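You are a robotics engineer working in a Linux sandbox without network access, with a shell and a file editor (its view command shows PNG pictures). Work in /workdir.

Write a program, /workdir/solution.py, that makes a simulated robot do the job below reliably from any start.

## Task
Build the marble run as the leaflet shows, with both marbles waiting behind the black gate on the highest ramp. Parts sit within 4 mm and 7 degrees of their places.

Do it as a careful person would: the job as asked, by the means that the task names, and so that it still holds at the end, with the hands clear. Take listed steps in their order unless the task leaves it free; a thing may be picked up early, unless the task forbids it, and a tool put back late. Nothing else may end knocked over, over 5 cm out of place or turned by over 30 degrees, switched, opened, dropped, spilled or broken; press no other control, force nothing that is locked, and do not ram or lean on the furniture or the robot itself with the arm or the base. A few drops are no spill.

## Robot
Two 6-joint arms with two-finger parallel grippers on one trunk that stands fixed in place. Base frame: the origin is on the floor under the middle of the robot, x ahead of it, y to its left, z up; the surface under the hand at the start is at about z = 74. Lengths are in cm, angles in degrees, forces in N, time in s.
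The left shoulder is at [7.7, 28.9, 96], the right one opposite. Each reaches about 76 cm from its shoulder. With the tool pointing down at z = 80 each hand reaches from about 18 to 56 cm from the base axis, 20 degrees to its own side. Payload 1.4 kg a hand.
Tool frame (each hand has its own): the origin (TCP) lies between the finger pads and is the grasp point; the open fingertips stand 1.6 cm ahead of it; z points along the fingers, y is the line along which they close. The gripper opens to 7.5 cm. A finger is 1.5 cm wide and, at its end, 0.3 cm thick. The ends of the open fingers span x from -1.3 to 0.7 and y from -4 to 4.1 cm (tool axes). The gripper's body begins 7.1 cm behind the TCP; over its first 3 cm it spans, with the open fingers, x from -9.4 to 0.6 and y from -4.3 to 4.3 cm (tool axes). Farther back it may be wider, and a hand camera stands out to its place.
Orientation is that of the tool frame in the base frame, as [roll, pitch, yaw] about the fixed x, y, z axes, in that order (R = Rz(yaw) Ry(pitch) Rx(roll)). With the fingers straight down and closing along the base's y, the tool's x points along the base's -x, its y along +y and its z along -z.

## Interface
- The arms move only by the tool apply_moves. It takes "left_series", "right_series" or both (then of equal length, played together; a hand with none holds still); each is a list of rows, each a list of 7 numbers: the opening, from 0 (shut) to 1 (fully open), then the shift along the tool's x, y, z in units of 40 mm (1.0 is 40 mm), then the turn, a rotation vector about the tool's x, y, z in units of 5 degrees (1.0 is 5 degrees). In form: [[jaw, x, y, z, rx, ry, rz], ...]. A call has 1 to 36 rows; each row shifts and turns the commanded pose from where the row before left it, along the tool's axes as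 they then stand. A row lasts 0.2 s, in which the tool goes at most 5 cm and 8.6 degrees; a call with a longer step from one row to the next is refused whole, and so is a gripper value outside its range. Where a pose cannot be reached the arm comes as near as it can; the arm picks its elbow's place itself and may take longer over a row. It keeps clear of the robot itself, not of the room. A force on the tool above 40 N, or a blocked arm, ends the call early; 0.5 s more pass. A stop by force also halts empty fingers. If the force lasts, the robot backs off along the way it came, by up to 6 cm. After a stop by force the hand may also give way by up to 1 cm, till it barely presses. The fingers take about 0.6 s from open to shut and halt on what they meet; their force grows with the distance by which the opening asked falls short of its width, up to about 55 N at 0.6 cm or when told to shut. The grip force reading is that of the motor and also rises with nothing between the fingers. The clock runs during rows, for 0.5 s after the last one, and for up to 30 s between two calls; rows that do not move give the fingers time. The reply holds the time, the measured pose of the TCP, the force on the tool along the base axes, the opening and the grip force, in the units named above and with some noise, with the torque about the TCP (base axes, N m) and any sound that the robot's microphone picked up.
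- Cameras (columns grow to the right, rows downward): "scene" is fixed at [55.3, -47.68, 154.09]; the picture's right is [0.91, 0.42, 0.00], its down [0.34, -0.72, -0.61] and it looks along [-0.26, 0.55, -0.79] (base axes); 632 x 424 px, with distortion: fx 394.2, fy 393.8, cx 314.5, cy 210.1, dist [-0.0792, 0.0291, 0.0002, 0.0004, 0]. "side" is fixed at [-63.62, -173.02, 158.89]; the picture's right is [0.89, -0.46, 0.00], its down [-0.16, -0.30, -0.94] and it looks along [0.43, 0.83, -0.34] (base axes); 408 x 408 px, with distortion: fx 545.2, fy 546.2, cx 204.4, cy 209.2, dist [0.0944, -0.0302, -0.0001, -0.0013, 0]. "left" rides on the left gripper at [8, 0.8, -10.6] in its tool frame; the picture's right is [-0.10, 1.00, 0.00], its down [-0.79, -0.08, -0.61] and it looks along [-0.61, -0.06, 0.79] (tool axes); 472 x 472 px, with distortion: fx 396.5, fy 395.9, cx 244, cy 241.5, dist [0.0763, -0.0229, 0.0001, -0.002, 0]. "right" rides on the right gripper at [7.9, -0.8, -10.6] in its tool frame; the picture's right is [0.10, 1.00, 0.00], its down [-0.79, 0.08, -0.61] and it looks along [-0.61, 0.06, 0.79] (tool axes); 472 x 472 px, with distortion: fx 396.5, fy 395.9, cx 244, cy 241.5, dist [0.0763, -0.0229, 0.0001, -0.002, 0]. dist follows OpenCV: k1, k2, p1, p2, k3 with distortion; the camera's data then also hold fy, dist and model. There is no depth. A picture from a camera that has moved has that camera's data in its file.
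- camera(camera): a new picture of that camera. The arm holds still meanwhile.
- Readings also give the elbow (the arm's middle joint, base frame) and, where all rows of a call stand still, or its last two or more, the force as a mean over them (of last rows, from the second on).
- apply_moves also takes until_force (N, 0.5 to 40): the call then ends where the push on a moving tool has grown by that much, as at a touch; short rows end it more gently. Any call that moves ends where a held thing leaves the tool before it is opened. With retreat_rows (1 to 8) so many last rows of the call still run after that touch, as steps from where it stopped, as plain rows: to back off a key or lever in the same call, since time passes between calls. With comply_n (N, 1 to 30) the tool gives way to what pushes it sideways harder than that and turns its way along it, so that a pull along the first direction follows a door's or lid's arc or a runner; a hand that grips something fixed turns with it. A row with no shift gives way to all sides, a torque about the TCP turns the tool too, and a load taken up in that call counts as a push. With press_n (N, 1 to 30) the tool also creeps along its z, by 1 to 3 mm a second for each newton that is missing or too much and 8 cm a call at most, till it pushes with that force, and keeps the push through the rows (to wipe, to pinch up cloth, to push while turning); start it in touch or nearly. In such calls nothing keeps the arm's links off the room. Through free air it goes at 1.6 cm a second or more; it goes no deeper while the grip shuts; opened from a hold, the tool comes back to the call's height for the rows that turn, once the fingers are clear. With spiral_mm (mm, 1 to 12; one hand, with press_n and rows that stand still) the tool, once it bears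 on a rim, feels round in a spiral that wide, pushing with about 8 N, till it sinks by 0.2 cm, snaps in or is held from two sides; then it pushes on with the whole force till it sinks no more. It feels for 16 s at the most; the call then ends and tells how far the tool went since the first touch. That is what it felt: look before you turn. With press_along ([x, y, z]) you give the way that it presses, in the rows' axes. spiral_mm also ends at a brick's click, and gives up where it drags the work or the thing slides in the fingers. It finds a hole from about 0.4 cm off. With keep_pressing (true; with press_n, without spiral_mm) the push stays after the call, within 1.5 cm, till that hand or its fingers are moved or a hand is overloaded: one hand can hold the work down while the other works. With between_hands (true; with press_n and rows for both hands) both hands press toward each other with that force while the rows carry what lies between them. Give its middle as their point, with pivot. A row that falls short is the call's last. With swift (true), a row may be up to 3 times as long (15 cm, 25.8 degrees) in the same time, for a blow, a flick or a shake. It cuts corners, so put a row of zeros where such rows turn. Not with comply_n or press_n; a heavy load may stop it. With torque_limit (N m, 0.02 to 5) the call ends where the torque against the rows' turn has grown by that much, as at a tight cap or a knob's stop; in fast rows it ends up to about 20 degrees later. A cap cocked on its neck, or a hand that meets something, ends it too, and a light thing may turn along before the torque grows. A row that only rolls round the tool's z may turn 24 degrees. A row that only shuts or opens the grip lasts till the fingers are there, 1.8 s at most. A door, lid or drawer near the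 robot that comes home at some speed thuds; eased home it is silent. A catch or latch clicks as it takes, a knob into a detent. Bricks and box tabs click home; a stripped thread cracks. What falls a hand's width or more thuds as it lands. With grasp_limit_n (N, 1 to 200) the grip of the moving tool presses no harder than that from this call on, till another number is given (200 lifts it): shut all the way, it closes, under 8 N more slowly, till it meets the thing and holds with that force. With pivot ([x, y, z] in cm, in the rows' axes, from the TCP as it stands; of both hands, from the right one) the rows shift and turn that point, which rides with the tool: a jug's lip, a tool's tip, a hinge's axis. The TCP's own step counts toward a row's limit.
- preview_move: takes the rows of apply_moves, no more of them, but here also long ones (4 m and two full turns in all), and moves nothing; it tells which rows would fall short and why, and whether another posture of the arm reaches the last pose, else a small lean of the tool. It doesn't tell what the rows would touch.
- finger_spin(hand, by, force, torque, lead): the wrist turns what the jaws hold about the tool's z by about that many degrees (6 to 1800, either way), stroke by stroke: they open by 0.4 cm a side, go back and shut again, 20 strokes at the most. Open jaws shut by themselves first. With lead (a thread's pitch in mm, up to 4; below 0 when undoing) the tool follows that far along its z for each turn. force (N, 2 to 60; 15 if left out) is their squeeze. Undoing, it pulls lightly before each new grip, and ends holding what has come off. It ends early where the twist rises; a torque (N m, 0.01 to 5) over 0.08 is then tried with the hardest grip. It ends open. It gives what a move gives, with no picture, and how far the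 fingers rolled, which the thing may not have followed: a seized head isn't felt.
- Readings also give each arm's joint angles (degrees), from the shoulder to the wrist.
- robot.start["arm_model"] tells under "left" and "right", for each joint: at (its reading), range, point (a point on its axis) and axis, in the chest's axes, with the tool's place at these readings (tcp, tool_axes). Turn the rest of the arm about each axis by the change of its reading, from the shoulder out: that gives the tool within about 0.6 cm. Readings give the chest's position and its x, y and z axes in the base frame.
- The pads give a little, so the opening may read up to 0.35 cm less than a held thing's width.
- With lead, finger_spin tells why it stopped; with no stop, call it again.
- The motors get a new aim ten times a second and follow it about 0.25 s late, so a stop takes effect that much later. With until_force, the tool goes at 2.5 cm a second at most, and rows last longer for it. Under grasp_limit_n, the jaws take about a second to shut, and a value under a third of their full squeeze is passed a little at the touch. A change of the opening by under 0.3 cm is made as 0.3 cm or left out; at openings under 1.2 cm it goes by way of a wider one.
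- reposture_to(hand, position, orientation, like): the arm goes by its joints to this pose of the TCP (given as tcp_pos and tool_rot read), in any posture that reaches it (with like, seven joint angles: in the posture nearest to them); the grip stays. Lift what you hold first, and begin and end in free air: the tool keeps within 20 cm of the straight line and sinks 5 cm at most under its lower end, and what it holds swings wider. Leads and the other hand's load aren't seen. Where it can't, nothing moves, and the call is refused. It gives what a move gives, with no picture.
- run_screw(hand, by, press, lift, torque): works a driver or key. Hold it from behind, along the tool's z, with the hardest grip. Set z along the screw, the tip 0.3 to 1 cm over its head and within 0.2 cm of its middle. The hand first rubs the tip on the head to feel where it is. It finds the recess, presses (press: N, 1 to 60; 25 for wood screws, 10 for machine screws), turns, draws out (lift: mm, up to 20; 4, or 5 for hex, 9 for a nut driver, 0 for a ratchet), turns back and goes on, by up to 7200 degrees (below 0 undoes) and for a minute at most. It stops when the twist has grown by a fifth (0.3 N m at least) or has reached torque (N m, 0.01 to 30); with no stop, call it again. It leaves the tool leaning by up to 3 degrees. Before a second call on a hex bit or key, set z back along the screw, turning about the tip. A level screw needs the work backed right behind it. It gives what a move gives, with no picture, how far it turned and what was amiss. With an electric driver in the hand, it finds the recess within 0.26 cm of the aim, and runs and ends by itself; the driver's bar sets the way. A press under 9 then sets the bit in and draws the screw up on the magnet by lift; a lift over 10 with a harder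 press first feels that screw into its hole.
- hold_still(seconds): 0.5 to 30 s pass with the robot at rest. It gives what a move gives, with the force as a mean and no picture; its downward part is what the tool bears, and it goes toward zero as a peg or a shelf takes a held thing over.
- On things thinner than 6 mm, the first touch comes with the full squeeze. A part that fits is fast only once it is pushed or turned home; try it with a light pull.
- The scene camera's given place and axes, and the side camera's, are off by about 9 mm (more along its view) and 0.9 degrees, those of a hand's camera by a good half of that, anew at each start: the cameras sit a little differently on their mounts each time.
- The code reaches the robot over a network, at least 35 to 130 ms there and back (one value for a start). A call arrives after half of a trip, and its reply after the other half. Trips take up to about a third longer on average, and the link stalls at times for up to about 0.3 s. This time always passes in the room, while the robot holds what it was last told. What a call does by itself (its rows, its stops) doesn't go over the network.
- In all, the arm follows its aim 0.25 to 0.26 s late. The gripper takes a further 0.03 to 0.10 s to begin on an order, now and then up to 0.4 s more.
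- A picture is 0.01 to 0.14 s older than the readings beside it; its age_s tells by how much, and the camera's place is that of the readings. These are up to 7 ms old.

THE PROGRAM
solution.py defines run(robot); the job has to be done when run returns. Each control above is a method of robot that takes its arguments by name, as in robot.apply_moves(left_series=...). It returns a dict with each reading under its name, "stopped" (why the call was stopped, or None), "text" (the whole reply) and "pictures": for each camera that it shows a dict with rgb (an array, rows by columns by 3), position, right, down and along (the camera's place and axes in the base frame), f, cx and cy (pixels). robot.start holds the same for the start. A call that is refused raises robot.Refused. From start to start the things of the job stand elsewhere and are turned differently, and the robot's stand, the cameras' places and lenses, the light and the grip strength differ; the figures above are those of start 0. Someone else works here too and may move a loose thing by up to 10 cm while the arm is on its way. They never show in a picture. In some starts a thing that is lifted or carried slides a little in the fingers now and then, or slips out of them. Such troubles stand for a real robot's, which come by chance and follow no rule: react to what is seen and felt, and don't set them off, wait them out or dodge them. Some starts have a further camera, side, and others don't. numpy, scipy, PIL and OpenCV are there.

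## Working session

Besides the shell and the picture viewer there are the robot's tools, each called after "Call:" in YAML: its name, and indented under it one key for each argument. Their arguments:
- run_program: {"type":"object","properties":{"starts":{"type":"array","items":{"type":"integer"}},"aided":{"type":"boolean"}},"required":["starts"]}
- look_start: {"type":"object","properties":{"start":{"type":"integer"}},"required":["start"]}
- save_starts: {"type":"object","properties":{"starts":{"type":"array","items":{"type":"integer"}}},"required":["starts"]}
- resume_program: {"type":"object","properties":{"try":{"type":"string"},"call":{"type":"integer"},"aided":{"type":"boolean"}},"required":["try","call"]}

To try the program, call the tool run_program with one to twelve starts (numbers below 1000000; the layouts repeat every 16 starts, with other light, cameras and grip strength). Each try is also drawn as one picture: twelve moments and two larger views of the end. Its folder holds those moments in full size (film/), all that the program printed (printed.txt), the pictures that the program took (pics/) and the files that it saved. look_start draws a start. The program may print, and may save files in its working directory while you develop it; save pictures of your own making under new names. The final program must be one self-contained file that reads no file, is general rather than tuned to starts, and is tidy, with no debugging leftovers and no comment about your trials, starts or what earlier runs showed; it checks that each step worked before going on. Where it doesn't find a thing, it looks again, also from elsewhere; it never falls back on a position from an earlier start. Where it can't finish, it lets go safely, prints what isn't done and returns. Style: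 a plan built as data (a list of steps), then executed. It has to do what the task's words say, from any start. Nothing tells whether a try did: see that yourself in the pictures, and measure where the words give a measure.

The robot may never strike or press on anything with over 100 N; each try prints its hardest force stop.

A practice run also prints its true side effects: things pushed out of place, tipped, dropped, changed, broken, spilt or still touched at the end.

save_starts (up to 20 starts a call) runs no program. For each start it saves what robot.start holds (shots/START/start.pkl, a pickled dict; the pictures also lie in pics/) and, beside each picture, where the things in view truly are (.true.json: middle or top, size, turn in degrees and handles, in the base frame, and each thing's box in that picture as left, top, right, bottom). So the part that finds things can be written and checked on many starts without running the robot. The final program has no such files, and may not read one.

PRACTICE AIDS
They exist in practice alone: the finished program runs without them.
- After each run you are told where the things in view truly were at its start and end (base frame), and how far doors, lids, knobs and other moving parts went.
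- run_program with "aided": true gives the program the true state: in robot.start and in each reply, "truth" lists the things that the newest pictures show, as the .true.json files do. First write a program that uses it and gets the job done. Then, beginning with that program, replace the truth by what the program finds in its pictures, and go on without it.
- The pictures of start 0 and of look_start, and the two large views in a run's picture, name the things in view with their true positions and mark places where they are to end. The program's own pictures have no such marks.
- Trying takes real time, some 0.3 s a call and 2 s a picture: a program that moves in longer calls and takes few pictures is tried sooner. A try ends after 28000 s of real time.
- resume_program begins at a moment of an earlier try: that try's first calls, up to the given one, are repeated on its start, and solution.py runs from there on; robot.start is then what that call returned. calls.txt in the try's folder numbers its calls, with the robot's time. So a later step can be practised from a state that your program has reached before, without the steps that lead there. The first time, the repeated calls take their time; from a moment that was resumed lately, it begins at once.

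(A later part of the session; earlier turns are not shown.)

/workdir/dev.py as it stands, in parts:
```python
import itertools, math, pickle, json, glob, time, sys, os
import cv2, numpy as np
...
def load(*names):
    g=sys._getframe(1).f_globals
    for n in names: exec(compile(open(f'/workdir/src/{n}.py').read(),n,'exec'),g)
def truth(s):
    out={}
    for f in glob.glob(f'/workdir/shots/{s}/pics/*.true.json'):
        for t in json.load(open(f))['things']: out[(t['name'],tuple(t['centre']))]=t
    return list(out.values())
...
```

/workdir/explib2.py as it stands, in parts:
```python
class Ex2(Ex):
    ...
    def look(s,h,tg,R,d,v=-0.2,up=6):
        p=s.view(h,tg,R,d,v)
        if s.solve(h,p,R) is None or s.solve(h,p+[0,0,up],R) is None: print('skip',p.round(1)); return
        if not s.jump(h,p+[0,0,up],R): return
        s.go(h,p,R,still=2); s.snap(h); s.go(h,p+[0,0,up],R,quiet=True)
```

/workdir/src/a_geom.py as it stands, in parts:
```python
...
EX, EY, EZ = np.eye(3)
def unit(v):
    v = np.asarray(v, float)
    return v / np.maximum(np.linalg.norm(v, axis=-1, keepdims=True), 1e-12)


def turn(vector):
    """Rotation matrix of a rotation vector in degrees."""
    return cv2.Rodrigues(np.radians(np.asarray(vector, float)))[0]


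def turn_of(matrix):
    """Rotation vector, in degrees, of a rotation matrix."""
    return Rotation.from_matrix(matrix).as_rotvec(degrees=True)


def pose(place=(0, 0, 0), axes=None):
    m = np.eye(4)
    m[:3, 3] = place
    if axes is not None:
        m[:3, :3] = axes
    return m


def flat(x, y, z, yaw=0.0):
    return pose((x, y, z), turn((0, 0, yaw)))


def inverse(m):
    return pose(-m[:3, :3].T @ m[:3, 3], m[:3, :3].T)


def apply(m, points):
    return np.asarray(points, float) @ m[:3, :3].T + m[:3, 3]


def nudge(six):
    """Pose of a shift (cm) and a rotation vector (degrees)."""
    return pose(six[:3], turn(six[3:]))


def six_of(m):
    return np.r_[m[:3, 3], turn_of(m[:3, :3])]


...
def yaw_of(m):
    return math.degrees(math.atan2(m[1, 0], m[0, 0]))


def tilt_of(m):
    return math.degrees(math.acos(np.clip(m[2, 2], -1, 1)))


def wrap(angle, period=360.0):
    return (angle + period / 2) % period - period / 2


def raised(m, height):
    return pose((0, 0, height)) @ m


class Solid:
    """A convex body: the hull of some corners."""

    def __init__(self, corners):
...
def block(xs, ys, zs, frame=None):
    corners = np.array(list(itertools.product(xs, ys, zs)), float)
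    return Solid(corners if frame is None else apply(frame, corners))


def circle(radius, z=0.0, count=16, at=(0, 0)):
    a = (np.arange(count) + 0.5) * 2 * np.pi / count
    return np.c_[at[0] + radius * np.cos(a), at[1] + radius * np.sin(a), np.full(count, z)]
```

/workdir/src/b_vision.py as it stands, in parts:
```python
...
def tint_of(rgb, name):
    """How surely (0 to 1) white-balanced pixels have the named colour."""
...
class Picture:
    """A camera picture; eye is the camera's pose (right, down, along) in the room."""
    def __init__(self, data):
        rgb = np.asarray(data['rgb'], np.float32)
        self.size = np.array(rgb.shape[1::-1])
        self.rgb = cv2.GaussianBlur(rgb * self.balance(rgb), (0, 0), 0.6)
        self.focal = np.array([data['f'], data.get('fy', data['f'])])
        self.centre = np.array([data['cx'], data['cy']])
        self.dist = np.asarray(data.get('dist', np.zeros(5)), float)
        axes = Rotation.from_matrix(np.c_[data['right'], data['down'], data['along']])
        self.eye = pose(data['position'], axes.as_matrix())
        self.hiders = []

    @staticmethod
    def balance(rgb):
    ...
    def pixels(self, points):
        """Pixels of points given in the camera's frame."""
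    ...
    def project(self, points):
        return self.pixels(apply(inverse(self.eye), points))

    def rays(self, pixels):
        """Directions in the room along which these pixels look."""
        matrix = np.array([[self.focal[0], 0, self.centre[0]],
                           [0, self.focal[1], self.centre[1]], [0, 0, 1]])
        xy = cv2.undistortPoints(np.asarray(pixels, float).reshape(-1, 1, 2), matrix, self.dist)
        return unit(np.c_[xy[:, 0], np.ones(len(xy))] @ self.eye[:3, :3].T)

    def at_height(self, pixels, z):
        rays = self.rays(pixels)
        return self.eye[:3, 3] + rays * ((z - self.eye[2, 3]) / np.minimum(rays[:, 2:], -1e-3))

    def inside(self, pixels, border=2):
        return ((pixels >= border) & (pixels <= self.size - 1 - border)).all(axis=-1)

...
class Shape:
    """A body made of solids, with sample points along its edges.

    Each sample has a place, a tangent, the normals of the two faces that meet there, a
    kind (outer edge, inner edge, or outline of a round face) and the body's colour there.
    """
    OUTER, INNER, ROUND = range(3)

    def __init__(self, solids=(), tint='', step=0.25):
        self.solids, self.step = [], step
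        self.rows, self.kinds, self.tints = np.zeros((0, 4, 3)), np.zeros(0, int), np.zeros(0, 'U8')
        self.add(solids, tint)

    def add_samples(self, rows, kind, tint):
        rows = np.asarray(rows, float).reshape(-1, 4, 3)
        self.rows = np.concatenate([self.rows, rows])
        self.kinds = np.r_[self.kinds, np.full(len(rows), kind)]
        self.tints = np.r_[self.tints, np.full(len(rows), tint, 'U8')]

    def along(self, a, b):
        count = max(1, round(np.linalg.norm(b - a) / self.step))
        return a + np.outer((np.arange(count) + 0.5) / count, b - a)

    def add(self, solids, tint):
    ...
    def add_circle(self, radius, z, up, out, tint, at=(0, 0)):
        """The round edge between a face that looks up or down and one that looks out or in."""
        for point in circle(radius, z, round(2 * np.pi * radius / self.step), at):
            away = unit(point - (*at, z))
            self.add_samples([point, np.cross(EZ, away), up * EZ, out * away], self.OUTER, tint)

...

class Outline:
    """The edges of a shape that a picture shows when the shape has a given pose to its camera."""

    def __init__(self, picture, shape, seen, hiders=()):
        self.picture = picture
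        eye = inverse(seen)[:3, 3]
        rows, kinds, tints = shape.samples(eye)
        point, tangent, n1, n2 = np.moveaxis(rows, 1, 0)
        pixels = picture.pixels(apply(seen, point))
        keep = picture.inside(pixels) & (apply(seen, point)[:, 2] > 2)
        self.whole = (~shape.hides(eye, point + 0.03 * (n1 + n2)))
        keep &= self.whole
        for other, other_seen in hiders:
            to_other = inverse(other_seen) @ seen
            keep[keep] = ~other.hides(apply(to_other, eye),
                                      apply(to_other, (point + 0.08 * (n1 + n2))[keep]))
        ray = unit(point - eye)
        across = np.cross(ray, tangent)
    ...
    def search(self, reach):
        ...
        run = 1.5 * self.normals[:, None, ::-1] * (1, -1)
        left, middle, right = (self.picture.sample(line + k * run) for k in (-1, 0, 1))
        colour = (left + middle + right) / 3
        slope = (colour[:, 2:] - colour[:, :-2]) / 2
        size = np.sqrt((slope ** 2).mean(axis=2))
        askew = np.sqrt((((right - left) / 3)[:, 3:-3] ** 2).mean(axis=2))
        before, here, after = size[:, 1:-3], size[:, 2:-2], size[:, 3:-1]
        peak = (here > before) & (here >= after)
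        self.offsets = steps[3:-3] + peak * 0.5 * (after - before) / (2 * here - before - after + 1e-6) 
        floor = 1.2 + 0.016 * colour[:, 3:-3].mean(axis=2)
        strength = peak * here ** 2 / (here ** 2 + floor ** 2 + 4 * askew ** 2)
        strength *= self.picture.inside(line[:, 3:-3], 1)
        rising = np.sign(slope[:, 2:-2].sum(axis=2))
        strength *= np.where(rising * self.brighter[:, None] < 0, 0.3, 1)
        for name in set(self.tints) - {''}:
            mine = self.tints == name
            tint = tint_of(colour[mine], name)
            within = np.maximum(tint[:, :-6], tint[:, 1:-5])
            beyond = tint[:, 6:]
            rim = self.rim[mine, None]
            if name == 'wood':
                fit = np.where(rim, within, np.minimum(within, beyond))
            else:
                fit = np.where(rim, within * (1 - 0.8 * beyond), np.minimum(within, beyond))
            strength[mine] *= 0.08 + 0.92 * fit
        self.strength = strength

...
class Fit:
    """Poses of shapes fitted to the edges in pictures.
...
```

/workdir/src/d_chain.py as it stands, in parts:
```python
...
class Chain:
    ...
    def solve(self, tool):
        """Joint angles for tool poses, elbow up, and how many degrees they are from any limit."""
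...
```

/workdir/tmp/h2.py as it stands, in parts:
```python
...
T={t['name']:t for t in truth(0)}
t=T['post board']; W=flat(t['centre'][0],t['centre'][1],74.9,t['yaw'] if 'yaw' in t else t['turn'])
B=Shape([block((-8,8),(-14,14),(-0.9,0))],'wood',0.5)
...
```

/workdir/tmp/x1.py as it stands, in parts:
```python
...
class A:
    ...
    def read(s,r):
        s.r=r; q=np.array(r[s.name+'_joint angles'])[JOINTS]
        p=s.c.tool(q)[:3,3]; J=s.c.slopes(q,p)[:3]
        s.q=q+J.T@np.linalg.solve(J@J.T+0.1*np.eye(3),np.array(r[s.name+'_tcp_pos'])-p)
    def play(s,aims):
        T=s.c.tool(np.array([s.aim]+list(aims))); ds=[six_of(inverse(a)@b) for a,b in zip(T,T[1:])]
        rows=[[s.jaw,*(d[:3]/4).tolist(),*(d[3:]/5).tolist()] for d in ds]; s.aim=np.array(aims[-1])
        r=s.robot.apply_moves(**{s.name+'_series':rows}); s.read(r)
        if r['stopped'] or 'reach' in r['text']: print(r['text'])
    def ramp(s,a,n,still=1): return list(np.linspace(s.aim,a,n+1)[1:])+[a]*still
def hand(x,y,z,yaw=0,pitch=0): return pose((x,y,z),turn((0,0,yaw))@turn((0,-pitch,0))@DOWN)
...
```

```bash
cd /workdir
python - <<'E'
import re
p='/workdir/src/a_geom.py'; s=open(p).read()
s=s.replace('''def inverse(m):
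    return pose(-m[:3, :3].T @ m[:3, 3], m[:3, :3].T)


def apply(m, points):
    return np.asarray(points, float) @ m[:3, :3].T + m[:3, 3]
''','''def inverse(m):
    return np.linalg.inv(m)


def apply(m, points):
    """Points moved by a pose, or by each of several poses."""
    place = m[:3, 3] if m.ndim == 2 else m[..., None, :3, 3]
    return np.asarray(points, float) @ np.swapaxes(m[..., :3, :3], -1, -2) + place
''')
s=s.replace('''    return np.r_[m[:3, 3], turn_of(m[:3, :3])]
''','''    return np.concatenate([m[..., :3, 3], turn_of(m[..., :3, :3])], axis=-1)


def swung(m, six, centre):
    """A pose shifted, and turned about a point, along the room's axes."""
    return pose(centre) @ nudge(six) @ pose(-np.asarray(centre)) @ m
''')
s=s.replace('''def raised(m, height):
    return pose((0, 0, height)) @ m
''','''def raised(m, height):
    return pose((0, 0, height)) @ m


def backed(tool, distance):
    return tool @ pose((0, 0, -distance))
''')
open(p,'w').write(s)

p='/workdir/src/b_vision.py'; s=open(p).read()
s=s.replace('''        self.hiders = []

''','''        self.hiders = []                    # shapes of the robot itself, with their poses

''')
s=s.replace('''    def rays(self, pixels):
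        """Directions in the room along which these pixels look."""
        matrix = np.array([[self.focal[0], 0, self.centre[0]],
                           [0, self.focal[1], self.centre[1]], [0, 0, 1]])
        xy = cv2.undistortPoints(np.asarray(pixels, float).reshape(-1, 1, 2), matrix, self.dist)
        return unit(np.c_[xy[:, 0], np.ones(len(xy))] @ self.eye[:3, :3].T)

    def at_height(self, pixels, z):
        rays = self.rays(pixels)
        return self.eye[:3, 3] + rays * ((z - self.eye[2, 3]) / np.minimum(rays[:, 2:], -1e-3))
''','''    def shows(self, points):
        ahead = apply(inverse(self.eye), points)
        return self.inside(self.pixels(ahead)) & (ahead[..., 2] > 2)

    def straightened(self, shrink):
        """The picture made smaller and free of distortion, and its camera matrix."""
        (fx, fy), (cx, cy) = self.focal, self.centre
        matrix = np.array([[fx, 0, cx], [0, fy, cy], [0, 0, 1]])
        small = np.diag([1 / shrink, 1 / shrink, 1]) @ matrix
        size = tuple(int(n / shrink) for n in self.size)
        grid = cv2.initUndistortRectifyMap(matrix, self.dist, None, small, size, cv2.CV_32FC1)
        soft = cv2.GaussianBlur(self.rgb, (0, 0), 0.45 * shrink) if shrink > 1.2 else self.rgb
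        return cv2.remap(soft, *grid, cv2.INTER_LINEAR, borderMode=cv2.BORDER_REPLICATE), small
''')
s=s.replace('''    Each sample has a place, a tangent, the normals of the two faces that meet there, a
    kind (outer edge, inner edge, or outline of a round face) and the body's colour there.
    """
    OUTER, INNER, ROUND = range(3)
''','''    Each sample has a place, a tangent, the normals of the two faces that meet there, a
    kind (outer or inner edge) and the body's colour there.
    """
    OUTER, INNER = range(2)
''')
s=s.replace('''class Outline:
''','''class Round(Shape):
    """A ball, or a drum of some height about the z axis: its outline goes with the viewpoint."""

    def __init__(self, radius, height, tint, step):
        super().__init__(step=step)
        self.radius, self.height, self.tint = radius, height, tint
        if height:
            rings = [circle(radius, z) for z in (0, height)]
        else:
            rings = [circle(radius * math.cos(a), radius * math.sin(a), 8)
                     for a in np.radians([-70, -25, 25, 70])]
        self.solids = [Solid(np.concatenate(rings))]

    def samples(self, eye):
        toward = eye * (1, 1, 0) if self.height else eye
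        near = min(self.radius / max(np.linalg.norm(toward), 1e-6), 1)
        ahead = unit(toward)
        side = unit(np.cross(ahead, EZ + 1e-6))
        if self.height:
            heights = self.along(0 * EZ, self.height * EZ)
            sides = np.repeat([side, -side], len(heights), axis=0)
            middles = np.tile(heights, (2, 1))
        else:
            ring = circle(1, 0, round(2 * np.pi * self.radius / self.step))
            sides, middles = ring[:, :2] @ [side, np.cross(ahead, side)], 0
        out = near * ahead + math.sqrt(1 - near ** 2) * sides
        rows = np.stack([middles + self.radius * out, np.cross(ahead, sides), out, out], axis=1)
        return (np.concatenate([self.rows, rows]), np.r_[self.kinds, [self.OUTER] * len(rows)],
                np.r_[self.tints, [self.tint] * len(rows)])


def tint_fit(name, rim, within, beyond):
    """How well the colours on the two sides of an edge suit a body of that colour."""
    outer = within * (1 - (0 if name == 'wood' else 0.8) * beyond)
    return 0.08 + 0.92 * np.where(rim, outer, np.minimum(within, beyond))


class Outline:
''')
s=s.replace('''            within = np.maximum(tint[:, :-6], tint[:, 1:-5])
            beyond = tint[:, 6:]
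            rim = self.rim[mine, None]
            if name == 'wood':
                fit = np.where(rim, within, np.minimum(within, beyond))
            else:
                fit = np.where(rim, within * (1 - 0.8 * beyond), np.minimum(within, beyond))
            strength[mine] *= 0.08 + 0.92 * fit
''','''            within = np.maximum(tint[:, :-6], tint[:, 1:-5])
            strength[mine] *= tint_fit(name, self.rim[mine, None], within, tint[:, 6:])
''')
s=s.replace("(2 * here - before - after + 1e-6) \n","(2 * here - before - after + 1e-6)\n")
s+='''

class Sweep:
    """A search through one picture for shapes that rest somewhere on a level surface."""

    def __init__(self, picture, shrink):
        self.picture = picture
        self.image, self.matrix = picture.straightened(shrink)
        self.slope = [cv2.Sobel(self.image, -1, *axis, scale=1 / 8) for axis in ((1, 0), (0, 1))]
        self.floor = 1.5 + 0.025 * self.image.mean(axis=2)
        self.maps, self.tints = {}, {}

    def answer(self, way, tint, rim, brighter):
        """A map of how well each pixel suits an edge whose normal points one of 16 ways."""
        key = way, tint, rim, brighter
        if key not in self.maps:
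            c, s = math.cos(way * np.pi / 8), math.sin(way * np.pi / 8)
            across, askew = c * self.slope[0] + s * self.slope[1], c * self.slope[1] - s * self.slope[0]
            power, stray = (cv2.transform(v * v, np.full((1, 3), 1 / 3)) for v in (across, askew))
            strength = power / (power + self.floor ** 2 + 6 * stray)
            if brighter:
                strength *= np.where(across[..., 1] * brighter < 0, np.float32(0.2), np.float32(1))
            if tint:
                if tint not in self.tints:
                    self.tints[tint] = tint_of(self.image, tint).astype(np.float32)
                within, beyond = (cv2.warpAffine(self.tints[tint], np.float32([[1, 0, k * c], [0, 1, k * s]]),
                                                 strength.shape[::-1]) for k in (1.2, -2))
                strength *= tint_fit(tint, rim, within, beyond)
            strength = cv2.GaussianBlur(cv2.dilate(strength, np.ones((3, 3))), (0, 0), 0.7)
            self.maps[key] = strength - 0.5 * cv2.blur(strength, (15, 15))
        return self.maps[key]

    def scores(self, shape, placed, step, cells):
        """How well the shape suits the picture on a grid of places round the given pose."""
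        to_camera = inverse(self.picture.eye)
        outline = Outline(self.picture, shape, to_camera @ placed, whole_view=True)
        some = np.unique(np.linspace(0, len(outline) - 1, min(len(outline), 70)).astype(int))
        corner = pose((-step * (cells // 2), -step * (cells // 2), 0)) @ placed
        starts = apply(to_camera @ corner, outline.points[some]) @ self.matrix.T
        grid = self.matrix @ to_camera[:3, :3] * step
        ways = np.rint(np.arctan2(*outline.normals[some].T[::-1]) * 8 / np.pi).astype(int) % 16
        total = np.zeros((cells, cells), np.float32)
        for i, start, way in zip(some, starts, ways):
            grid[:, 2] = start
            answer = self.answer(way, outline.tints[i], outline.rim[i], outline.brighter[i])
            total += outline.weights[i] * cv2.warpPerspective(
                answer, grid, (cells, cells), flags=cv2.INTER_NEAREST | cv2.WARP_INVERSE_MAP)
        return total / max(outline.weights[some].sum(), 6)

    def best(self, shape, lying, yaws, area, step, count):
        """The likeliest poses with their scores. area is (x0, x1, y0, y1)."""
        x0, x1, y0, y1 = area
        middle = np.array([(x0 + x1) / 2, (y0 + y1) / 2, lying[2, 3]])
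        width = 0.4 * np.linalg.norm(middle - self.picture.eye[:3, 3])
        width = min(width, max(x1 - x0, y1 - y0))
        cells = 2 * math.ceil(width / step / 2) + 1
        found = []
        for x, y in itertools.product(*(low + width * (np.arange(math.ceil((high - low) / width)) + 0.5)
                                        for low, high in ((x0, x1), (y0, y1)))):
            corners = np.array([x, y, middle[2]]) + circle(width * 0.6, 0, 8)
            if not self.picture.shows(corners).any():
                continue
            stack = np.array([self.scores(shape, flat(x, y, 0, yaw) @ lying, step, cells) for yaw in yaws])
            size = (min(len(yaws), 5), 5, 5)
            peaks = np.argwhere(stack == ndimage.maximum_filter(stack, size, mode=('wrap', 'nearest', 'nearest')))
            for k, j, i in peaks[np.argsort(-stack[tuple(peaks.T)])[:count]]:
                at = np.array([x, y]) + step * (np.array([i, j]) - cells // 2)
                if at[0] <= x1 and at[1] <= y1:
                    found.append((stack[k, j, i], flat(*at, 0, yaws[k]) @ lying))
        return sorted(found, key=lambda item: -item[0])[:count]
'''
s=s.replace('''    def __init__(self, picture, shape, seen, hiders=()):
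        self.picture = picture''','''    def __init__(self, picture, shape, seen, hiders=(), whole_view=False):
        self.picture = picture''')
s=s.replace("keep = picture.inside(pixels) & (apply(seen, point)[:, 2] > 2)","keep = (picture.inside(pixels) | whole_view) & (apply(seen, point)[:, 2] > 2)")
open(p,'w').write(s)
E
cat > src/c_parts.py <<'E'
# ---------------------------------------------------------------- the parts (cm)

TABLE, BOARD, DECK = 74.0, 74.9, 77.0       # tops of the table, the parts boards and the base
POSTS = {'blue': 5.8, 'green': 9.4, 'yellow': 13.0, 'red': 16.6}
SOCKETS = {'blue': flat(6, -1, 0, 90), 'green': flat(-1, -6, 0, 0),     # x: the way its ramp runs
           'yellow': flat(-6, 1, 0, -90), 'red': flat(1, 6, 0, 180)}
RING = (6.0, 6.6)
SOCKET_DEPTH, COLLAR_DEPTH, SLOT, MARBLE = 2.4, 2.1, 2.84, 1.25
FALL = math.tan(math.radians(8))
TROUGH = np.array([[1, 0, 0, 0], [0, 1, 0, 0], [-FALL, 0, 1, 2.43], [0, 0, 0, 1]])

Grasp = collections.namedtuple('Grasp', 'tool width opening cost')


def finger_rings(opening, side):
    """A finger's sections from its end back to the palm, in the tool's frame."""
    sections = [(1.55, -0.55, 0.27), (-1.2, -3.0, 0.75), (-4.0, -5.5, 1.9), (-6.6, -9.4, 2.5)]
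    return np.array([[(x, side * (opening / 2 + y), z)
                      for x, y in ((0.58, 0), (0.58, thick), (back, 0.3), (back, 0))]
                     for z, back, thick in sections])


@functools.lru_cache(None)
def gripper(opening):
    """The hand's body at an opening, and dots all over it."""
    body = Shape()
    body.solids = [block((-9.4, 0.6), (-4.5, 4.5), (-10.1, -6.6)),
                   block((-8.6, -0.2), (-4.2, 4.2), (-14, -10.1)),
                   block((-0.2, 8), (-1.2, 1.2), (-12.6, -11.2)),
                   block((6.8, 9.4), (-2, 2), (-12.2, -9.4))]
    dots = []
    for solid in body.solids:
        sides = zip(solid.corners.min(0), solid.corners.max(0))
        grid = np.array(list(itertools.product(*(np.linspace(a, b, math.ceil((b - a) / 2.2) + 1)
                                                 for a, b in sides))))
        dots += list(grid[solid.distance(grid) > -0.01])
    for side in (-1, 1):
        rings = finger_rings(opening, side)
        for low, high, rows in zip(rings, rings[1:], (5, 3, 3)):
            body.solids.append(Solid(np.r_[low, high]))
            for inner, outer, outer_back, inner_back in np.linspace(low, high, rows + 1):
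                count = math.ceil((inner[0] - inner_back[0]) / 1.5) + 1
                dots += [*np.linspace(inner, inner_back, count), *np.linspace(outer, outer_back, count)]
    return body, np.unique(np.round(dots, 3), axis=0)


def finger_edges(opening):
    """The outline of the two fingers as their own hand's camera sees it."""
    edges = Shape(step=0.2)
    outer = np.array([(0.57, 0.27, 1.3), (0.585, 0.74, -1.2), (0.595, 1.9, -4.0)])
    outer[0, 1] = 0.305
    inner = np.array([(-0.64, 0, 1.4), (-1.775, 0, 0.14), (-5.5, 0.25, -4.0)])
    end = np.array([(0.57, 0.03, 1.51), (0.57, 0.24, 1.51)])
    for side in (-1, 1):
        for line, out in ((outer, side * EY), (inner, -side * EY), (end, EZ)):
            line = (line + (0, opening / 2, 0)) * (1, side, 1)
            for a, b in zip(line, line[1:]):
                for point in edges.along(a, b):
                    edges.add_samples([point, unit(b - a), out, out], Shape.OUTER, '')
    return edges


def grasps(point, across, way, leans, width, gap=1.3, depth=0.6, cost=0.0):
    """Grasps that close across a point, coming in along a way that leans about the closing line."""
    for side, lean in itertools.product((1, -1), leans):
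        y, z = side * across, turn(across * lean) @ way
        tool = pose(point, np.c_[np.cross(y, z), y, z]) @ pose((0.15, 0, -depth))
        yield Grasp(tool, width, min(width + gap, 7.5), cost + min(abs(lean), 90) / 60)


class Kind:
    """What a sort of part looks like, how it can lie and how it can be held."""

    def __init__(self, shape, solids=None, turns=(0,), flips=(), holds=(), weight_at=None, step=0.5):
        self.shape, self.solids, self.step = shape, solids or shape.solids, step
        corners = np.concatenate([solid.corners for solid in self.solids])
        self.corners, self.box = corners, block(*zip(corners.min(0), corners.max(0)))
        self.middle, self.radius = self.box.middle, self.box.radius
        edges = [np.linspace(a, b, math.ceil(np.linalg.norm(b - a) / 1.5) + 1)
                 for solid in self.solids for a, b, _, _ in solid.edges()]
        dots = np.concatenate(edges)
        self.dots = dots[np.unique(np.round(dots / 0.7), axis=0, return_index=True)[1]]
        self.same = np.array([pose(axes=turn(EZ * yaw) @ turn(flip))
                              for flip in (0 * EX, *flips) for yaw in turns])
        self.period = 360 / len(turns)
        self.grasps = [grasp for grasp in holds if self.takes(grasp)]
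        self.rests = self.resting(self.middle if weight_at is None else np.array(weight_at))

    def distance(self, points):
        out = self.box.distance(points)
        near = out < 4
        if near.any():
            out[near] = np.min([solid.distance(points[near]) for solid in self.solids], axis=0)
        return out

    def takes(self, grasp):
        """Whether the hand fits round the part, open and shut."""
        _, shut = gripper(grasp.width + 0.1)
        palm = shut[shut[:, 2] < -6]
        return (self.distance(apply(grasp.tool, shut)).min() > 0.02
                and self.distance(apply(grasp.tool, palm)).min() > 0.6)

    def resting(self, centre):
        """The poses in which the part can lie on a level surface, upright first."""
        hull = Solid(self.corners)
        downs, rests = [], []
        for k in np.argsort(hull.normals[:, 2]):
            normal, offset = hull.normals[k], hull.offsets[k]
            foot = centre - (centre @ normal + offset + 0.01) * normal
            known = any((self.same[:, :3, :3] @ normal @ down > 0.97).any() for down in downs)
            if hull.distance(foot) < -0.005 and not known:
                downs.append(normal)
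                axes = Rotation.align_vectors([-EZ], [normal])[0].as_matrix()
                rests.append(pose((0, 0, -offset), axes))
        return rests


def make_base():
    shape = Shape([block((-10, 10), (-10, 10), (-3, 0))], 'wood', 0.5)
    for colour, socket in SOCKETS.items():
        rim = Shape([block((-1.5, 1.5), (-1.5, 1.5), (-0.5, 0.02), socket)], colour)
        shape.add_samples(rim.rows[rim.rows[:, 0, 2] > 0.01], Shape.OUTER, colour)
    for radius, out in ((3.33, 1), (3.02, -1)):
        shape.add_circle(radius, 0.3, 1, out, 'white', RING)
    return Kind(shape, step=0.7)


def make_board(length, fittings):
    shape = Shape([block((-8, 8), (-length / 2, length / 2), (-0.9, 0))], 'wood', 0.6)
    shape.add([block((x - a, x + a), (y - b, y + b), (0, height))
               for x, y, a, b, height in fittings], '')
    return Kind(shape, step=0.8)


def make_leaflet():
    sheet = block((-21, 21), (0, 0.2), (0, 29.7), pose(axes=turn((-26.8, 0, 0))))
    return Kind(Shape([sheet], 'white', 1.2), step=1.5,
                solids=[sheet, Solid(np.r_[sheet.corners, [(-15, 19.3, 0), (15, 19.3, 0)]])])


def make_post(colour):
    half = POSTS[colour] / 2
    holds = [*grasps((0, 0, half - 1.3), EY, -EZ, range(-100, 101, 10), 2.0, gap=1.6),
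             *grasps((0, 0, max(half - 4.5, 0)), EY, -EZ, range(-120, 121, 15), 2.0, gap=1.6, cost=1.0)]
    return Kind(Shape([block((-1, 1), (-1, 1), (-half, half))], colour, 0.2),
                turns=(0, 90, 180, 270), flips=[180 * EX], holds=holds, step=0.4)


def make_ramp():
    high, low = -6.9, 5.7
    collar = np.array(list(itertools.product((-1.46, 1.46), (-1.46, 1.46), (0.0, 1.0))))
    collar[:, 2] *= TROUGH[2, 3] - FALL * collar[:, 0]
    solids = [block((high, low), (-1.9, 1.9), (0, 0.31), TROUGH),
              block((high, low), (1.6, 1.9), (0, 1.6), TROUGH),
              block((high, low), (-1.9, -1.6), (0, 1.6), TROUGH),
              block((high, high + 4.3), (-1.9, -1.6), (0, 3.1), TROUGH),
              block((high, high + 0.3), (-1.9, 1.9), (0, 1.6), TROUGH), Solid(collar)]
    ribs = [block((SLOT + 0.25 * a, SLOT + 0.45 * a), (1.36 * b, 1.6 * b), (0.31, 1.58), TROUGH)
            for a in (-1, 1) for b in (-1, 1)]
    holds = []
    for x, cost in ((0, 0), (-1.6, 0.4), (1.6, 0.5), (-4.8, 1.2), (4.4, 1.4)):
        holds += grasps(apply(TROUGH, (x, 0, 0.8)), EY, -EZ, range(-170, 181, 10), 3.8, cost=cost)
    for side in (-1, 1):
        holds += grasps((0, 0, 1.0), EX, side * EY, range(-90, 91, 15), 2.92, cost=2.0)
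    return Kind(Shape(solids + ribs), solids, holds=holds, weight_at=(-0.8, 0, 2.9))


def make_cup():
    shape = Round(2.95, 2.8, 'orange', 0.3)
    for radius, z, up, out in ((2.95, 2.8, 1, 1), (2.65, 2.8, 1, -1), (2.95, 0, -1, 1)):
        shape.add_circle(radius, z, up, out, 'orange')
    holds = [*grasps((0, 0, 1.7), EY, -EZ, range(-60, 61, 15), 5.9, gap=1.6),
             *grasps((0, 0, 1.1), EY, -EZ, range(120, 241, 30), 5.9, gap=1.6)]
    return Kind(shape, turns=range(0, 360, 15), holds=holds)


def make_gate():
    solids = [block((-0.2, 0.2), (-1.55, 1.55), (0, 2.3)), block((-0.2, 0.2), (-1.2, 1.2), (2.3, 3.7))]
    holds = [*grasps((0, 0, 3.2), EY, -EZ, range(-70, 71, 10), 2.4, gap=1.6, depth=0.9),
             *grasps((0, 0, 3.0), EX, -EZ, range(-70, 71, 10), 0.4, gap=1.8, cost=0.8),
             *grasps((0, 0, 0.8), EY, -EZ, range(-170, 181, 20), 3.1, depth=1.2, cost=1.0),
             *grasps((0, 0, 0.8), EX, -EZ, range(90, 271, 30), 0.4, gap=1.8, cost=1.0)]
    return Kind(Shape(solids, 'black', 0.15), turns=(0, 180), holds=holds, step=0.3)


def make_marble():
    holds = grasps((0, 0, 0), EY, -EZ, range(-60, 61, 15), 2.5, gap=1.8, depth=0.85)
    kind = Kind(Round(MARBLE, 0, 'teal', 0.15), turns=range(0, 360, 15), holds=holds, step=0.4)
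    kind.rests = [pose((0, 0, MARBLE))]
    return kind


def make_kinds():
    holders = [(x, y, 1.5, 1.5, 1.4) for x in (-4, 3.5) for y in (5, 11)]
    holders += [(4.5, -2.5, 0.6, 2.1, 0.8), (2.5, -9.8, 0.8, 0.8, 0.3), (-4.5, -9.8, 0.8, 0.8, 0.3)]
    pegs = [(0.6, y, 1.0, 1.0, 2.3) for y in (-8.8, -2.4, 4.0, 10.4)]
    return {'base': make_base(), 'leaflet': make_leaflet(),
            'post board': make_board(28, holders), 'ramp board': make_board(27, pegs),
            'cup': make_cup(), 'ramp': make_ramp(), 'gate': make_gate(), 'marble': make_marble(),
            **{colour + ' post': make_post(colour) for colour in POSTS}}
E
cat > src/head.py <<'E'
import collections
import functools
import heapq
import itertools
import math

import cv2
import numpy as np
from scipy import ndimage
from scipy.spatial import ConvexHull
from scipy.spatial.transform import Rotation
E
sed -i 's/^import itertools, math,/import collections, functools, heapq, itertools, math,/' dev.py
cat > tmp/s1.py <<'E'
import sys; sys.path.insert(0,'/workdir')
from dev import *
load('a_geom','b_vision','c_parts')
t0=time.time(); K=make_kinds(); print('kinds',time.time()-t0,len(gripper(5.)[1]))
for n,k in K.items(): print(n,len(k.shape.rows),len(k.dots),len(k.grasps),[(round(tilt_of(r)),round(r[2,3],2)) for r in k.rests])
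NAMES={'base':'marble run base','leaflet':'marble run leaflet','cup':'catch cup','ramp':'wooden ramp','gate':'start gate','marble':'glass marble'}
AREA={'base':(28,62,-16,16),'leaflet':(48,85,-25,25),'post board':(25,58,-45,-12),'ramp board':(25,58,12,45),'ramp':(15,72,5,50)}
Z={'base':74,'leaflet':74,'post board':74,'ramp board':74}
for s in map(int,sys.argv[1:]):
    p=Picture(start(s)['pictures']['scene']); T=truth(s); print('start',s); sw={}
    for n,k in K.items():
        t0=time.time()
        dist=np.linalg.norm(p.eye[:3,3]-(42,0,75)); shrink=round(max(1,p.focal[0]/dist*k.step/2.2)*2)/2
        if shrink not in sw: sw[shrink]=Sweep(p,shrink)
        r=np.hypot(*k.corners[:,:2].T).max(); ny=max(1,round(np.radians(k.period)*r/k.step/1.3)) if k.period>20 else 1
        yaws=np.arange(ny)*k.period/ny
        if 'board' in n or n=='leaflet': yaws=yaws[np.abs(wrap(yaws+90))<35]
        lying=raised(k.rests[0] if n!='leaflet' else np.eye(4),Z.get(n,74.9))
        found=sw[shrink].best(k.shape,lying,yaws,AREA.get(n,(12,68,-50,0)),k.step,12); t1=time.time()
        tr=[t for t in T if t['name']==NAMES.get(n,n)]; out=[]
        for sc,W in found:
            f=Fit([(p,k.shape,[])],lambda x:[inverse(p.eye)@swung(W,np.r_[x[:2],0,0,0,x[2]],W[:3,3])],[k.step,k.step,np.degrees(k.step/r)],tries=0)
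            c=apply(W,k.middle); ok=any(np.hypot(*(c[:2]-t['centre'][:2]))<3.2 and (k.period<20 or abs(wrap(yaw_of(W)-t['yaw'],k.period))<(10 if r>4 else 25)) for t in tr)
            out.append(f"{'*' if ok else ''}{sc*100:.0f}/{f.match*100:.0f}")
        print(f'  {n:12s}{t1-t0:.1f}+{time.time()-t1:.1f}s',*out)
E
python tmp/s1.py 0 3 12
```

```text
kinds 0.6633858680725098 434
base 616 116 0 [(0, np.float64(3.0)), (90, np.float64(10.0)), (90, np.float64(10.0)), (90, np.float64(10.0)), (90, np.float64(10.0)), (180, np.float64(0.0))]
leaflet 244 193 0 [(0, np.float64(0.09)), (81, np.float64(19.87)), (81, np.float64(19.87)), (102, np.float64(18.86)), (117, np.float64(0.0))]
post board 592 216 0 [(0, np.float64(0.9)), (176, np.float64(1.14))]
ramp board 456 196 0 [(0, np.float64(0.9)), (163, np.float64(2.32)), (180, np.float64(2.3))]
cup 180 48 28 [(0, np.float64(0.0)), (90, np.float64(2.89)), (180, np.float64(2.8))]
ramp 841 140 308 [(0, np.float64(0.0)), (32, np.float64(0.77)), (90, np.float64(1.9)), (90, np.float64(1.9)), (90, np.float64(5.7)), (156, np.float64(4.42))]
gate 202 14 104 [(0, np.float64(0.0)), (90, np.float64(0.2)), (90, np.float64(1.55)), (180, np.float64(3.7))]
marble 0 16 18 [(0, np.float64(1.25))]
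blue post 196 28 76 [(0, np.float64(2.9)), (90, np.float64(1.0))]
green post 268 40 76 [(0, np.float64(4.7)), (90, np.float64(1.0))]
yellow post 340 48 76 [(0, np.float64(6.5)), (90, np.float64(1.0))]
red post 412 60 76 [(0, np.float64(8.3)), (90, np.float64(1.0))]
start 0
  base        1.2+0.3s *43/34 29/27 29/27 29/23 20/15 19/15 18/12 18/11 17/14 16/12 16/12 16/14
  leaflet     0.1+0.2s *28/23 24/16 23/14 22/23 21/19 21/12 20/21 20/13 20/9 20/21 19/11 17/12
  post board  0.3+0.3s *44/37 29/17 29/23 23/20 23/14 23/15 21/12 20/17 20/10 19/11 19/13 19/18
  ramp board  0.1+0.2s *30/28 *30/29 26/24 25/17 25/22 24/14 21/17 20/14 20/14 19/21 18/19 18/12
  cup         0.5+0.2s *47/32 12/5 10/2 10/4 10/7 9/5 8/5 8/3 7/8 7/3 7/2 6/3
  ramp        3.4+0.3s *59/57 *59/60 55/68 55/63 52/50 51/54 51/57 50/45 50/48 *50/55 50/56 47/46
  gate        1.3+0.1s 27/19 *25/29 23/19 18/26 18/26 15/19 15/19 15/18 15/17 15/20 14/17 14/12
  marble      0.2+0.1s *73/71 *62/91 5/3 5/4 5/4 5/4 5/4 5/4 4/3 4/3 4/4 4/2
  blue post   0.6+0.1s *44/51 21/12 20/16 7/3 5/1 5/1 5/1 4/5 3/5 3/3 3/3 3/2
  green post  0.7+0.2s *32/51 14/14 13/11 7/3 6/2 6/1 4/3 4/2 4/5 4/4 3/4 3/5
  yellow post 0.6+0.2s *32/39 *11/29 10/4 10/4 9/5 9/3 8/3 8/3 6/5 6/1 5/4 4/2
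  red post    0.6+0.2s 38/33 22/12 21/22 20/27 15/13 12/7 12/6 11/5 11/8 11/21 10/5 10/5
start 3
  base        1.2+0.3s *38/40 30/32 29/32 29/32 19/17 19/18 17/17 17/16 15/14 14/7 14/14 14/13
  leaflet     0.1+0.2s 32/15 24/18 23/10 22/12 22/22 21/11 21/16 19/12 19/18 18/11 18/10 18/11
  post board  0.2+0.2s *43/40 29/21 27/22 26/22 24/20 22/15 18/12 18/9 18/14 18/9 17/10
  ramp board  0.1+0.2s *41/40 38/32 38/35 37/33 34/28 31/28 31/26 30/32 29/21 29/31 29/18 28/30
  cup         0.4+0.2s *52/39 12/10 11/1 10/3 6/1 6/4 6/9 6/1 6/4 6/3 5/1 5/3
  ramp        2.3+0.3s *62/64 *60/67 58/61 *58/63 *58/61 57/64 56/56 56/63 56/59 56/54 55/64 55/59
  gate        1.3+0.1s 34/35 32/26 30/26 29/22 *29/30 29/22 28/12 28/37 28/20 26/19 26/21 25/29
  marble      0.2+0.1s *66/79 *62/89 5/4 5/4 5/4 4/3 4/2 4/3 4/3 3/2 3/2 3/1
  blue post   0.5+0.1s *32/45 5/4 5/3 5/4 4/2 4/3 4/3 4/4 4/4 4/2 3/2 3/4
  green post  0.5+0.2s *30/45 21/15 21/11 *7/2 5/2 5/3 5/1 4/2 4/2 4/4 4/5 4/3
  yellow post 0.5+0.2s *29/40 9/4 8/4 8/4 6/4 6/4 5/4 5/3 5/3 4/1 4/2 4/2
  red post    0.5+0.2s *40/57 14/12 *10/3 10/8 10/3 8/8 6/2 3/4 3/4 3/3 3/5 3/4
start 12
  base        1.1+0.3s *44/41 29/28 29/28 28/27 16/13 16/13 16/10 16/13 15/12 15/14 15/14 15/14
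  leaflet     0.1+0.1s 19/6 19/8 19/9 19/10 18/6 18/10 *17/24 17/7 17/5 16/6 16/6 16/13
  post board  0.4+0.2s *41/46 31/28 28/24 27/24 25/12 24/13 24/12 22/10 22/10 22/9 22/11 21/11
  ramp board  0.1+0.1s *30/31 30/20 29/19 28/14 26/28 25/15 25/16 25/15 25/18 25/17 25/17 24/12
  cup         0.3+0.1s *57/50 *12/11 10/6 10/12 8/5 8/6 8/4 8/4 8/1 7/2 7/4 7/5
  ramp        1.3+0.2s *53/62 *52/59 51/51 50/28 49/28 48/23 48/30 48/28 47/29 46/31 46/26 *46/55
  gate        0.8+0.1s 43/27 34/22 29/29 26/20 25/21 25/20 24/19 24/21 24/21 23/20 23/16 22/20
  marble      0.2+0.1s *48/80 *20/24 *13/13 5/4 4/4 4/3 4/2 *4/3 4/3 4/2 4/1 4/2
  blue post   0.3+0.1s *34/52 15/14 15/15 5/1 4/6 4/5 4/5 4/3 4/3 4/3 4/3 4/5
  green post  0.3+0.1s *39/51 19/29 11/12 11/10 9/1 5/3 5/2 5/3 5/1 4/6 4/3 4/2
  yellow post 0.3+0.1s *45/64 *17/27 13/10 10/10 9/8 9/8 9/8 8/7 7/6 6/2 6/2 6/3
  red post    0.4+0.1s *47/72 *46/71 32/43 22/30 16/5 15/5 14/4 13/3 12/9 11/3 9/8 8/6
```

```bash
cd /workdir && python - <<'E'
s=open('tmp/x1.py').read().split('def run(robot):')[0]
s+='''
def run(robot):
    a=A(robot,'right'); LO=np.array([-.47,-2,-.9,-.8,-.75,-.8]); HI=np.array([.47,1.3,.8,.8,.75,.8]); MID=(LO+HI)/2
    rng=np.random.default_rng(1); out=[]
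    for T in (hand(42,-8,94,20,20),hand(33,-6,88,-30,0)):
        q,_=a.c.solve(T); a.play(a.ramp(q,12,2)); a.play(a.ramp(a.q+MID,2,2))
        for k in range(90):
            sg=np.where(rng.random(6)<0.5+0.25*(q-a.q),1,-1); n=1+k%2
            amp=np.array([.47,1.6,.8,.75,.7,.75])+rng.random(6)*np.array([.6,2.2,1.5,1.3,.8,.8])*(1.3 if n==1 else 0.9)
            q1=a.q.copy(); c=a.q+MID; p=c+sg*amp
            a.play([c]+[p]*n+[c]); out.append((n,q1,p-q1,a.q-q1))
    pickle.dump(out,open('pulse.pkl','wb'))
'''
open('tmp/x2.py','w').write(s)
E
cat src/head.py src/a_geom.py src/d_chain.py tmp/x2.py > solution.py
```

```text
(no output)
```

Call:
run_program:
  starts: [0,5]
  aided: true

```text
start 0: the program ran to its end; ended at 239 s after 185 calls; force stops 0; side effects: none; picture: runs/010_start0/film.png
truly, at the start (base frame, cm): marble run base middle [41.3, -2.3, 75.5], turned -94.0 degrees; catch cup middle [31.9, -22.5, 76.3], turned -93.0 degrees; red post middle [45.4, -22.8, 83.2], turned -93.0 degrees; wooden ramp middle [24.0, 22.4, 78.4], turned -71.0 degrees; yellow post middle [45.0, -30.3, 81.4], turned -93.0 degrees; wooden ramp middle [30.1, 24.5, 78.4], turned -71.0 degrees; green post middle [39.4, -22.4, 79.6], turned -93.0 degrees; wooden ramp middle [36.1, 26.6, 78.4], turned -71.0 degrees; blue post middle [35.7, -30.2, 77.8], turned 119.0 degrees; wooden ramp middle [43.7, 23.7, 78.1], turned -68.0 degrees; start gate middle [31.5, -30.5, 76.7], turned -93.0 degrees; glass marble middle [21.9, -11.6, 75.2], turned 93.0 degrees; glass marble middle [24.3, -28.1, 76.3], turned -93.0 degrees; ramp board middle [32.3, 25.3, 75.6], turned -71.0 degrees; post board middle [34.2, -26.2, 75.1], turned -93.0 degrees;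 marble run leaflet middle [66.9, 4.3, 87.3], turned -95.0 degrees
truly, at the end (base frame, cm): marble run base middle [41.3, -2.3, 75.5], turned -94.0 degrees; catch cup middle [31.9, -22.5, 76.3], turned -93.0 degrees; red post middle [45.4, -22.8, 83.2], turned -93.0 degrees; wooden ramp middle [24.0, 22.4, 78.4], turned -71.0 degrees; yellow post middle [45.0, -30.3, 81.4], turned -93.0 degrees; wooden ramp middle [30.1, 24.5, 78.4], turned -71.0 degrees; green post middle [39.4, -22.4, 79.6], turned -93.0 degrees; wooden ramp middle [36.1, 26.6, 78.4], turned -71.0 degrees; blue post middle [35.7, -30.2, 77.8], turned 119.0 degrees; wooden ramp middle [43.7, 23.7, 78.1], turned -68.0 degrees; start gate middle [31.5, -30.5, 76.7], turned -93.0 degrees; glass marble middle [21.9, -11.6, 75.2], turned 93.0 degrees; glass marble middle [24.3, -28.1, 76.3], turned -93.0 degrees; post board middle [34.2, -26.2, 75.1], turned -93.0 degrees; ramp board middle [32.3, 25.3, 75.6], turned -71.0 degrees; marble run leaflet middle [66.9, 4.3, 87.3], turned -95.0 degrees

start 5: the program crashed; ended at 61 s after 48 calls; force stops 0; side effects: none; picture: runs/010_start5/film.png
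truly, at the start (base frame, cm): marble run base middle [34.1, 2.8, 75.5], turned 60.0 degrees; catch cup middle [32.3, -20.5, 76.3], turned -102.0 degrees; red post middle [45.6, -22.9, 83.2], turned -102.0 degrees; wooden ramp middle [24.5, 27.6, 78.4], turned -83.0 degrees; yellow post middle [44.0, -30.2, 81.4], turned -102.0 degrees; wooden ramp middle [30.9, 28.4, 78.4], turned -83.0 degrees; green post middle [39.8, -21.6, 79.6], turned -102.0 degrees; wooden ramp middle [37.2, 29.2, 78.4], turned -83.0 degrees; blue post middle [38.6, -25.4, 77.8], turned -14.0 degrees; wooden ramp middle [43.6, 30.0, 78.4], turned -83.0 degrees; start gate middle [30.6, -28.3, 76.7], turned -102.0 degrees; glass marble middle [25.4, -17.9, 76.3], turned -102.0 degrees; glass marble middle [23.9, -24.7, 76.3], turned -102.0 degrees; post board middle [34.0, -24.4, 75.1], turned -102.0 degrees; ramp board middle [33.2, 28.7, 75.6], turned -83.0 degrees
truly, at the end (base frame, cm): marble run base middle [34.1, 2.8, 75.5], turned 60.0 degrees; catch cup middle [32.3, -20.5, 76.3], turned -102.0 degrees; red post middle [45.6, -22.9, 83.2], turned -102.0 degrees; wooden ramp middle [24.5, 27.6, 78.4], turned -83.0 degrees; yellow post middle [44.0, -30.2, 81.4], turned -102.0 degrees; wooden ramp middle [30.9, 28.4, 78.4], turned -83.0 degrees; green post middle [39.8, -21.6, 79.6], turned -102.0 degrees; wooden ramp middle [37.2, 29.2, 78.4], turned -83.0 degrees; blue post middle [38.6, -25.4, 77.8], turned -14.0 degrees; wooden ramp middle [43.6, 30.0, 78.4], turned -83.0 degrees; start gate middle [30.6, -28.3, 76.7], turned -102.0 degrees; glass marble middle [25.4, -17.9, 76.3], turned -102.0 degrees; glass marble middle [23.9, -24.7, 76.3], turned -102.0 degrees;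 post board middle [34.0, -24.4, 75.1], turned -102.0 degrees; marble run leaflet middle [70.2, 0.6, 87.3], turned -80.0 degrees; ramp board middle [33.2, 28.7, 75.6], turned -83.0 degrees
Traceback (most recent call last):
  File "solution.py", line 257, in run
    a.play([c]+[p]*n+[c]); out.append((n,q1,p-q1,a.q-q1))
    ~~~~~~^^^^^^^^^^^^^^^
  File "solution.py", line 243, in play
    r=s.robot.apply_moves(**{s.name+'_series':rows}); s.read(r)
Refused: row 2 steps farther than a row can; nothing moved
```

```bash
cd /workdir && cat >> dev.py <<'E'
def scatter(series,xr,yr,title='',size=(400,300),step=(1,0.5)):
    W,H=size; im=np.full((H,W,3),255,np.uint8); f=lambda x,y:(int((x-xr[0])/(xr[1]-xr[0])*W),int(H-(y-yr[0])/(yr[1]-yr[0])*H))
    for x in np.arange(math.ceil(xr[0]/step[0])*step[0],xr[1],step[0]): cv2.line(im,f(x,yr[0]),f(x,yr[1]),(0,0,0) if abs(x)<1e-6 else (215,215,215))
    for y in np.arange(math.ceil(yr[0]/step[1])*step[1],yr[1],step[1]): cv2.line(im,f(xr[0],y),f(xr[1],y),(0,0,0) if abs(y)<1e-6 else (215,215,215))
    for (xs,ys),c in zip(series,[(220,0,0),(0,0,220),(255,150,0),(0,180,180),(0,150,0),(150,0,150)]):
        for x,y in zip(xs,ys): cv2.circle(im,f(x,y),2,c,-1)
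    cv2.putText(im,title,(4,14),0,0.5,(0,0,0)); cv2.rectangle(im,(0,0),(W-1,H-1),(0,0,0)); return im
E
python - <<'E'
from dev import *
D=pickle.load(open('runs/010_start0/pulse.pkl','rb'))
n=np.array([d[0] for d in D]); A=np.array([d[2] for d in D]); M=np.array([d[3] for d in D]); P=np.arange(len(D))//90
ims=[scatter([(A[(n==k)&(P==p),j],M[(n==k)&(P==p),j]) for p in (0,1) for k in (1,2)],(-5,5) if j==1 else (-3,3),(-2,2),f'j{j+1} red/orange 1 row, blue/teal 2 rows',size=(460,380)) for j in range(6)]
sheet(ims,3)
E
```

```text
(no output)
```

View /workdir/tmp/m.png

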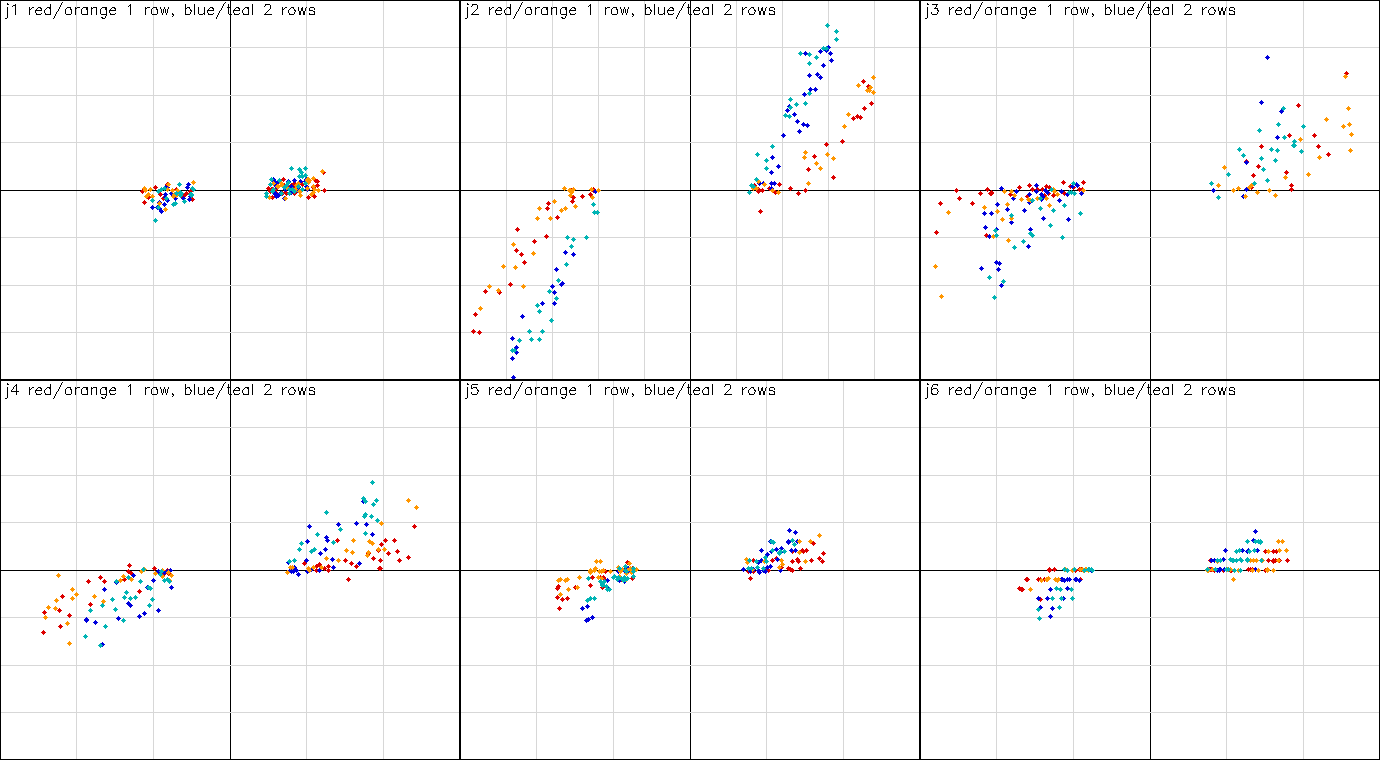

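```bash
cd /workdir
cat > tmp/p1.py <<'E'
import sys; sys.path.insert(0,'/workdir')
from dev import *
load('a_geom','b_vision')
B=[block((-12,12),(-40,40),(80,85.5))]
if len(sys.argv)>1: B=eval(sys.argv[1])
ims=[]
for s,c in ((3,'scene'),(14,'scene'),(1,'scene'),(11,'scene'),(0,'side'),(3,'side')):
    p=Picture(start(s)['pictures'][c]); im=np.clip(p.rgb**0.55*13,0,255).astype(np.uint8)
    for b in B:
        for a,e,_,_ in b.edges():
            for u in p.project(np.linspace(a,e,40)):
                if p.inside(u): im[int(u[1]+.5),int(u[0]+.5)]=(0,255,0)
    ims.append(im)
sheet(ims,2)
E
python tmp/p1.py
```

```text
(no output)
```

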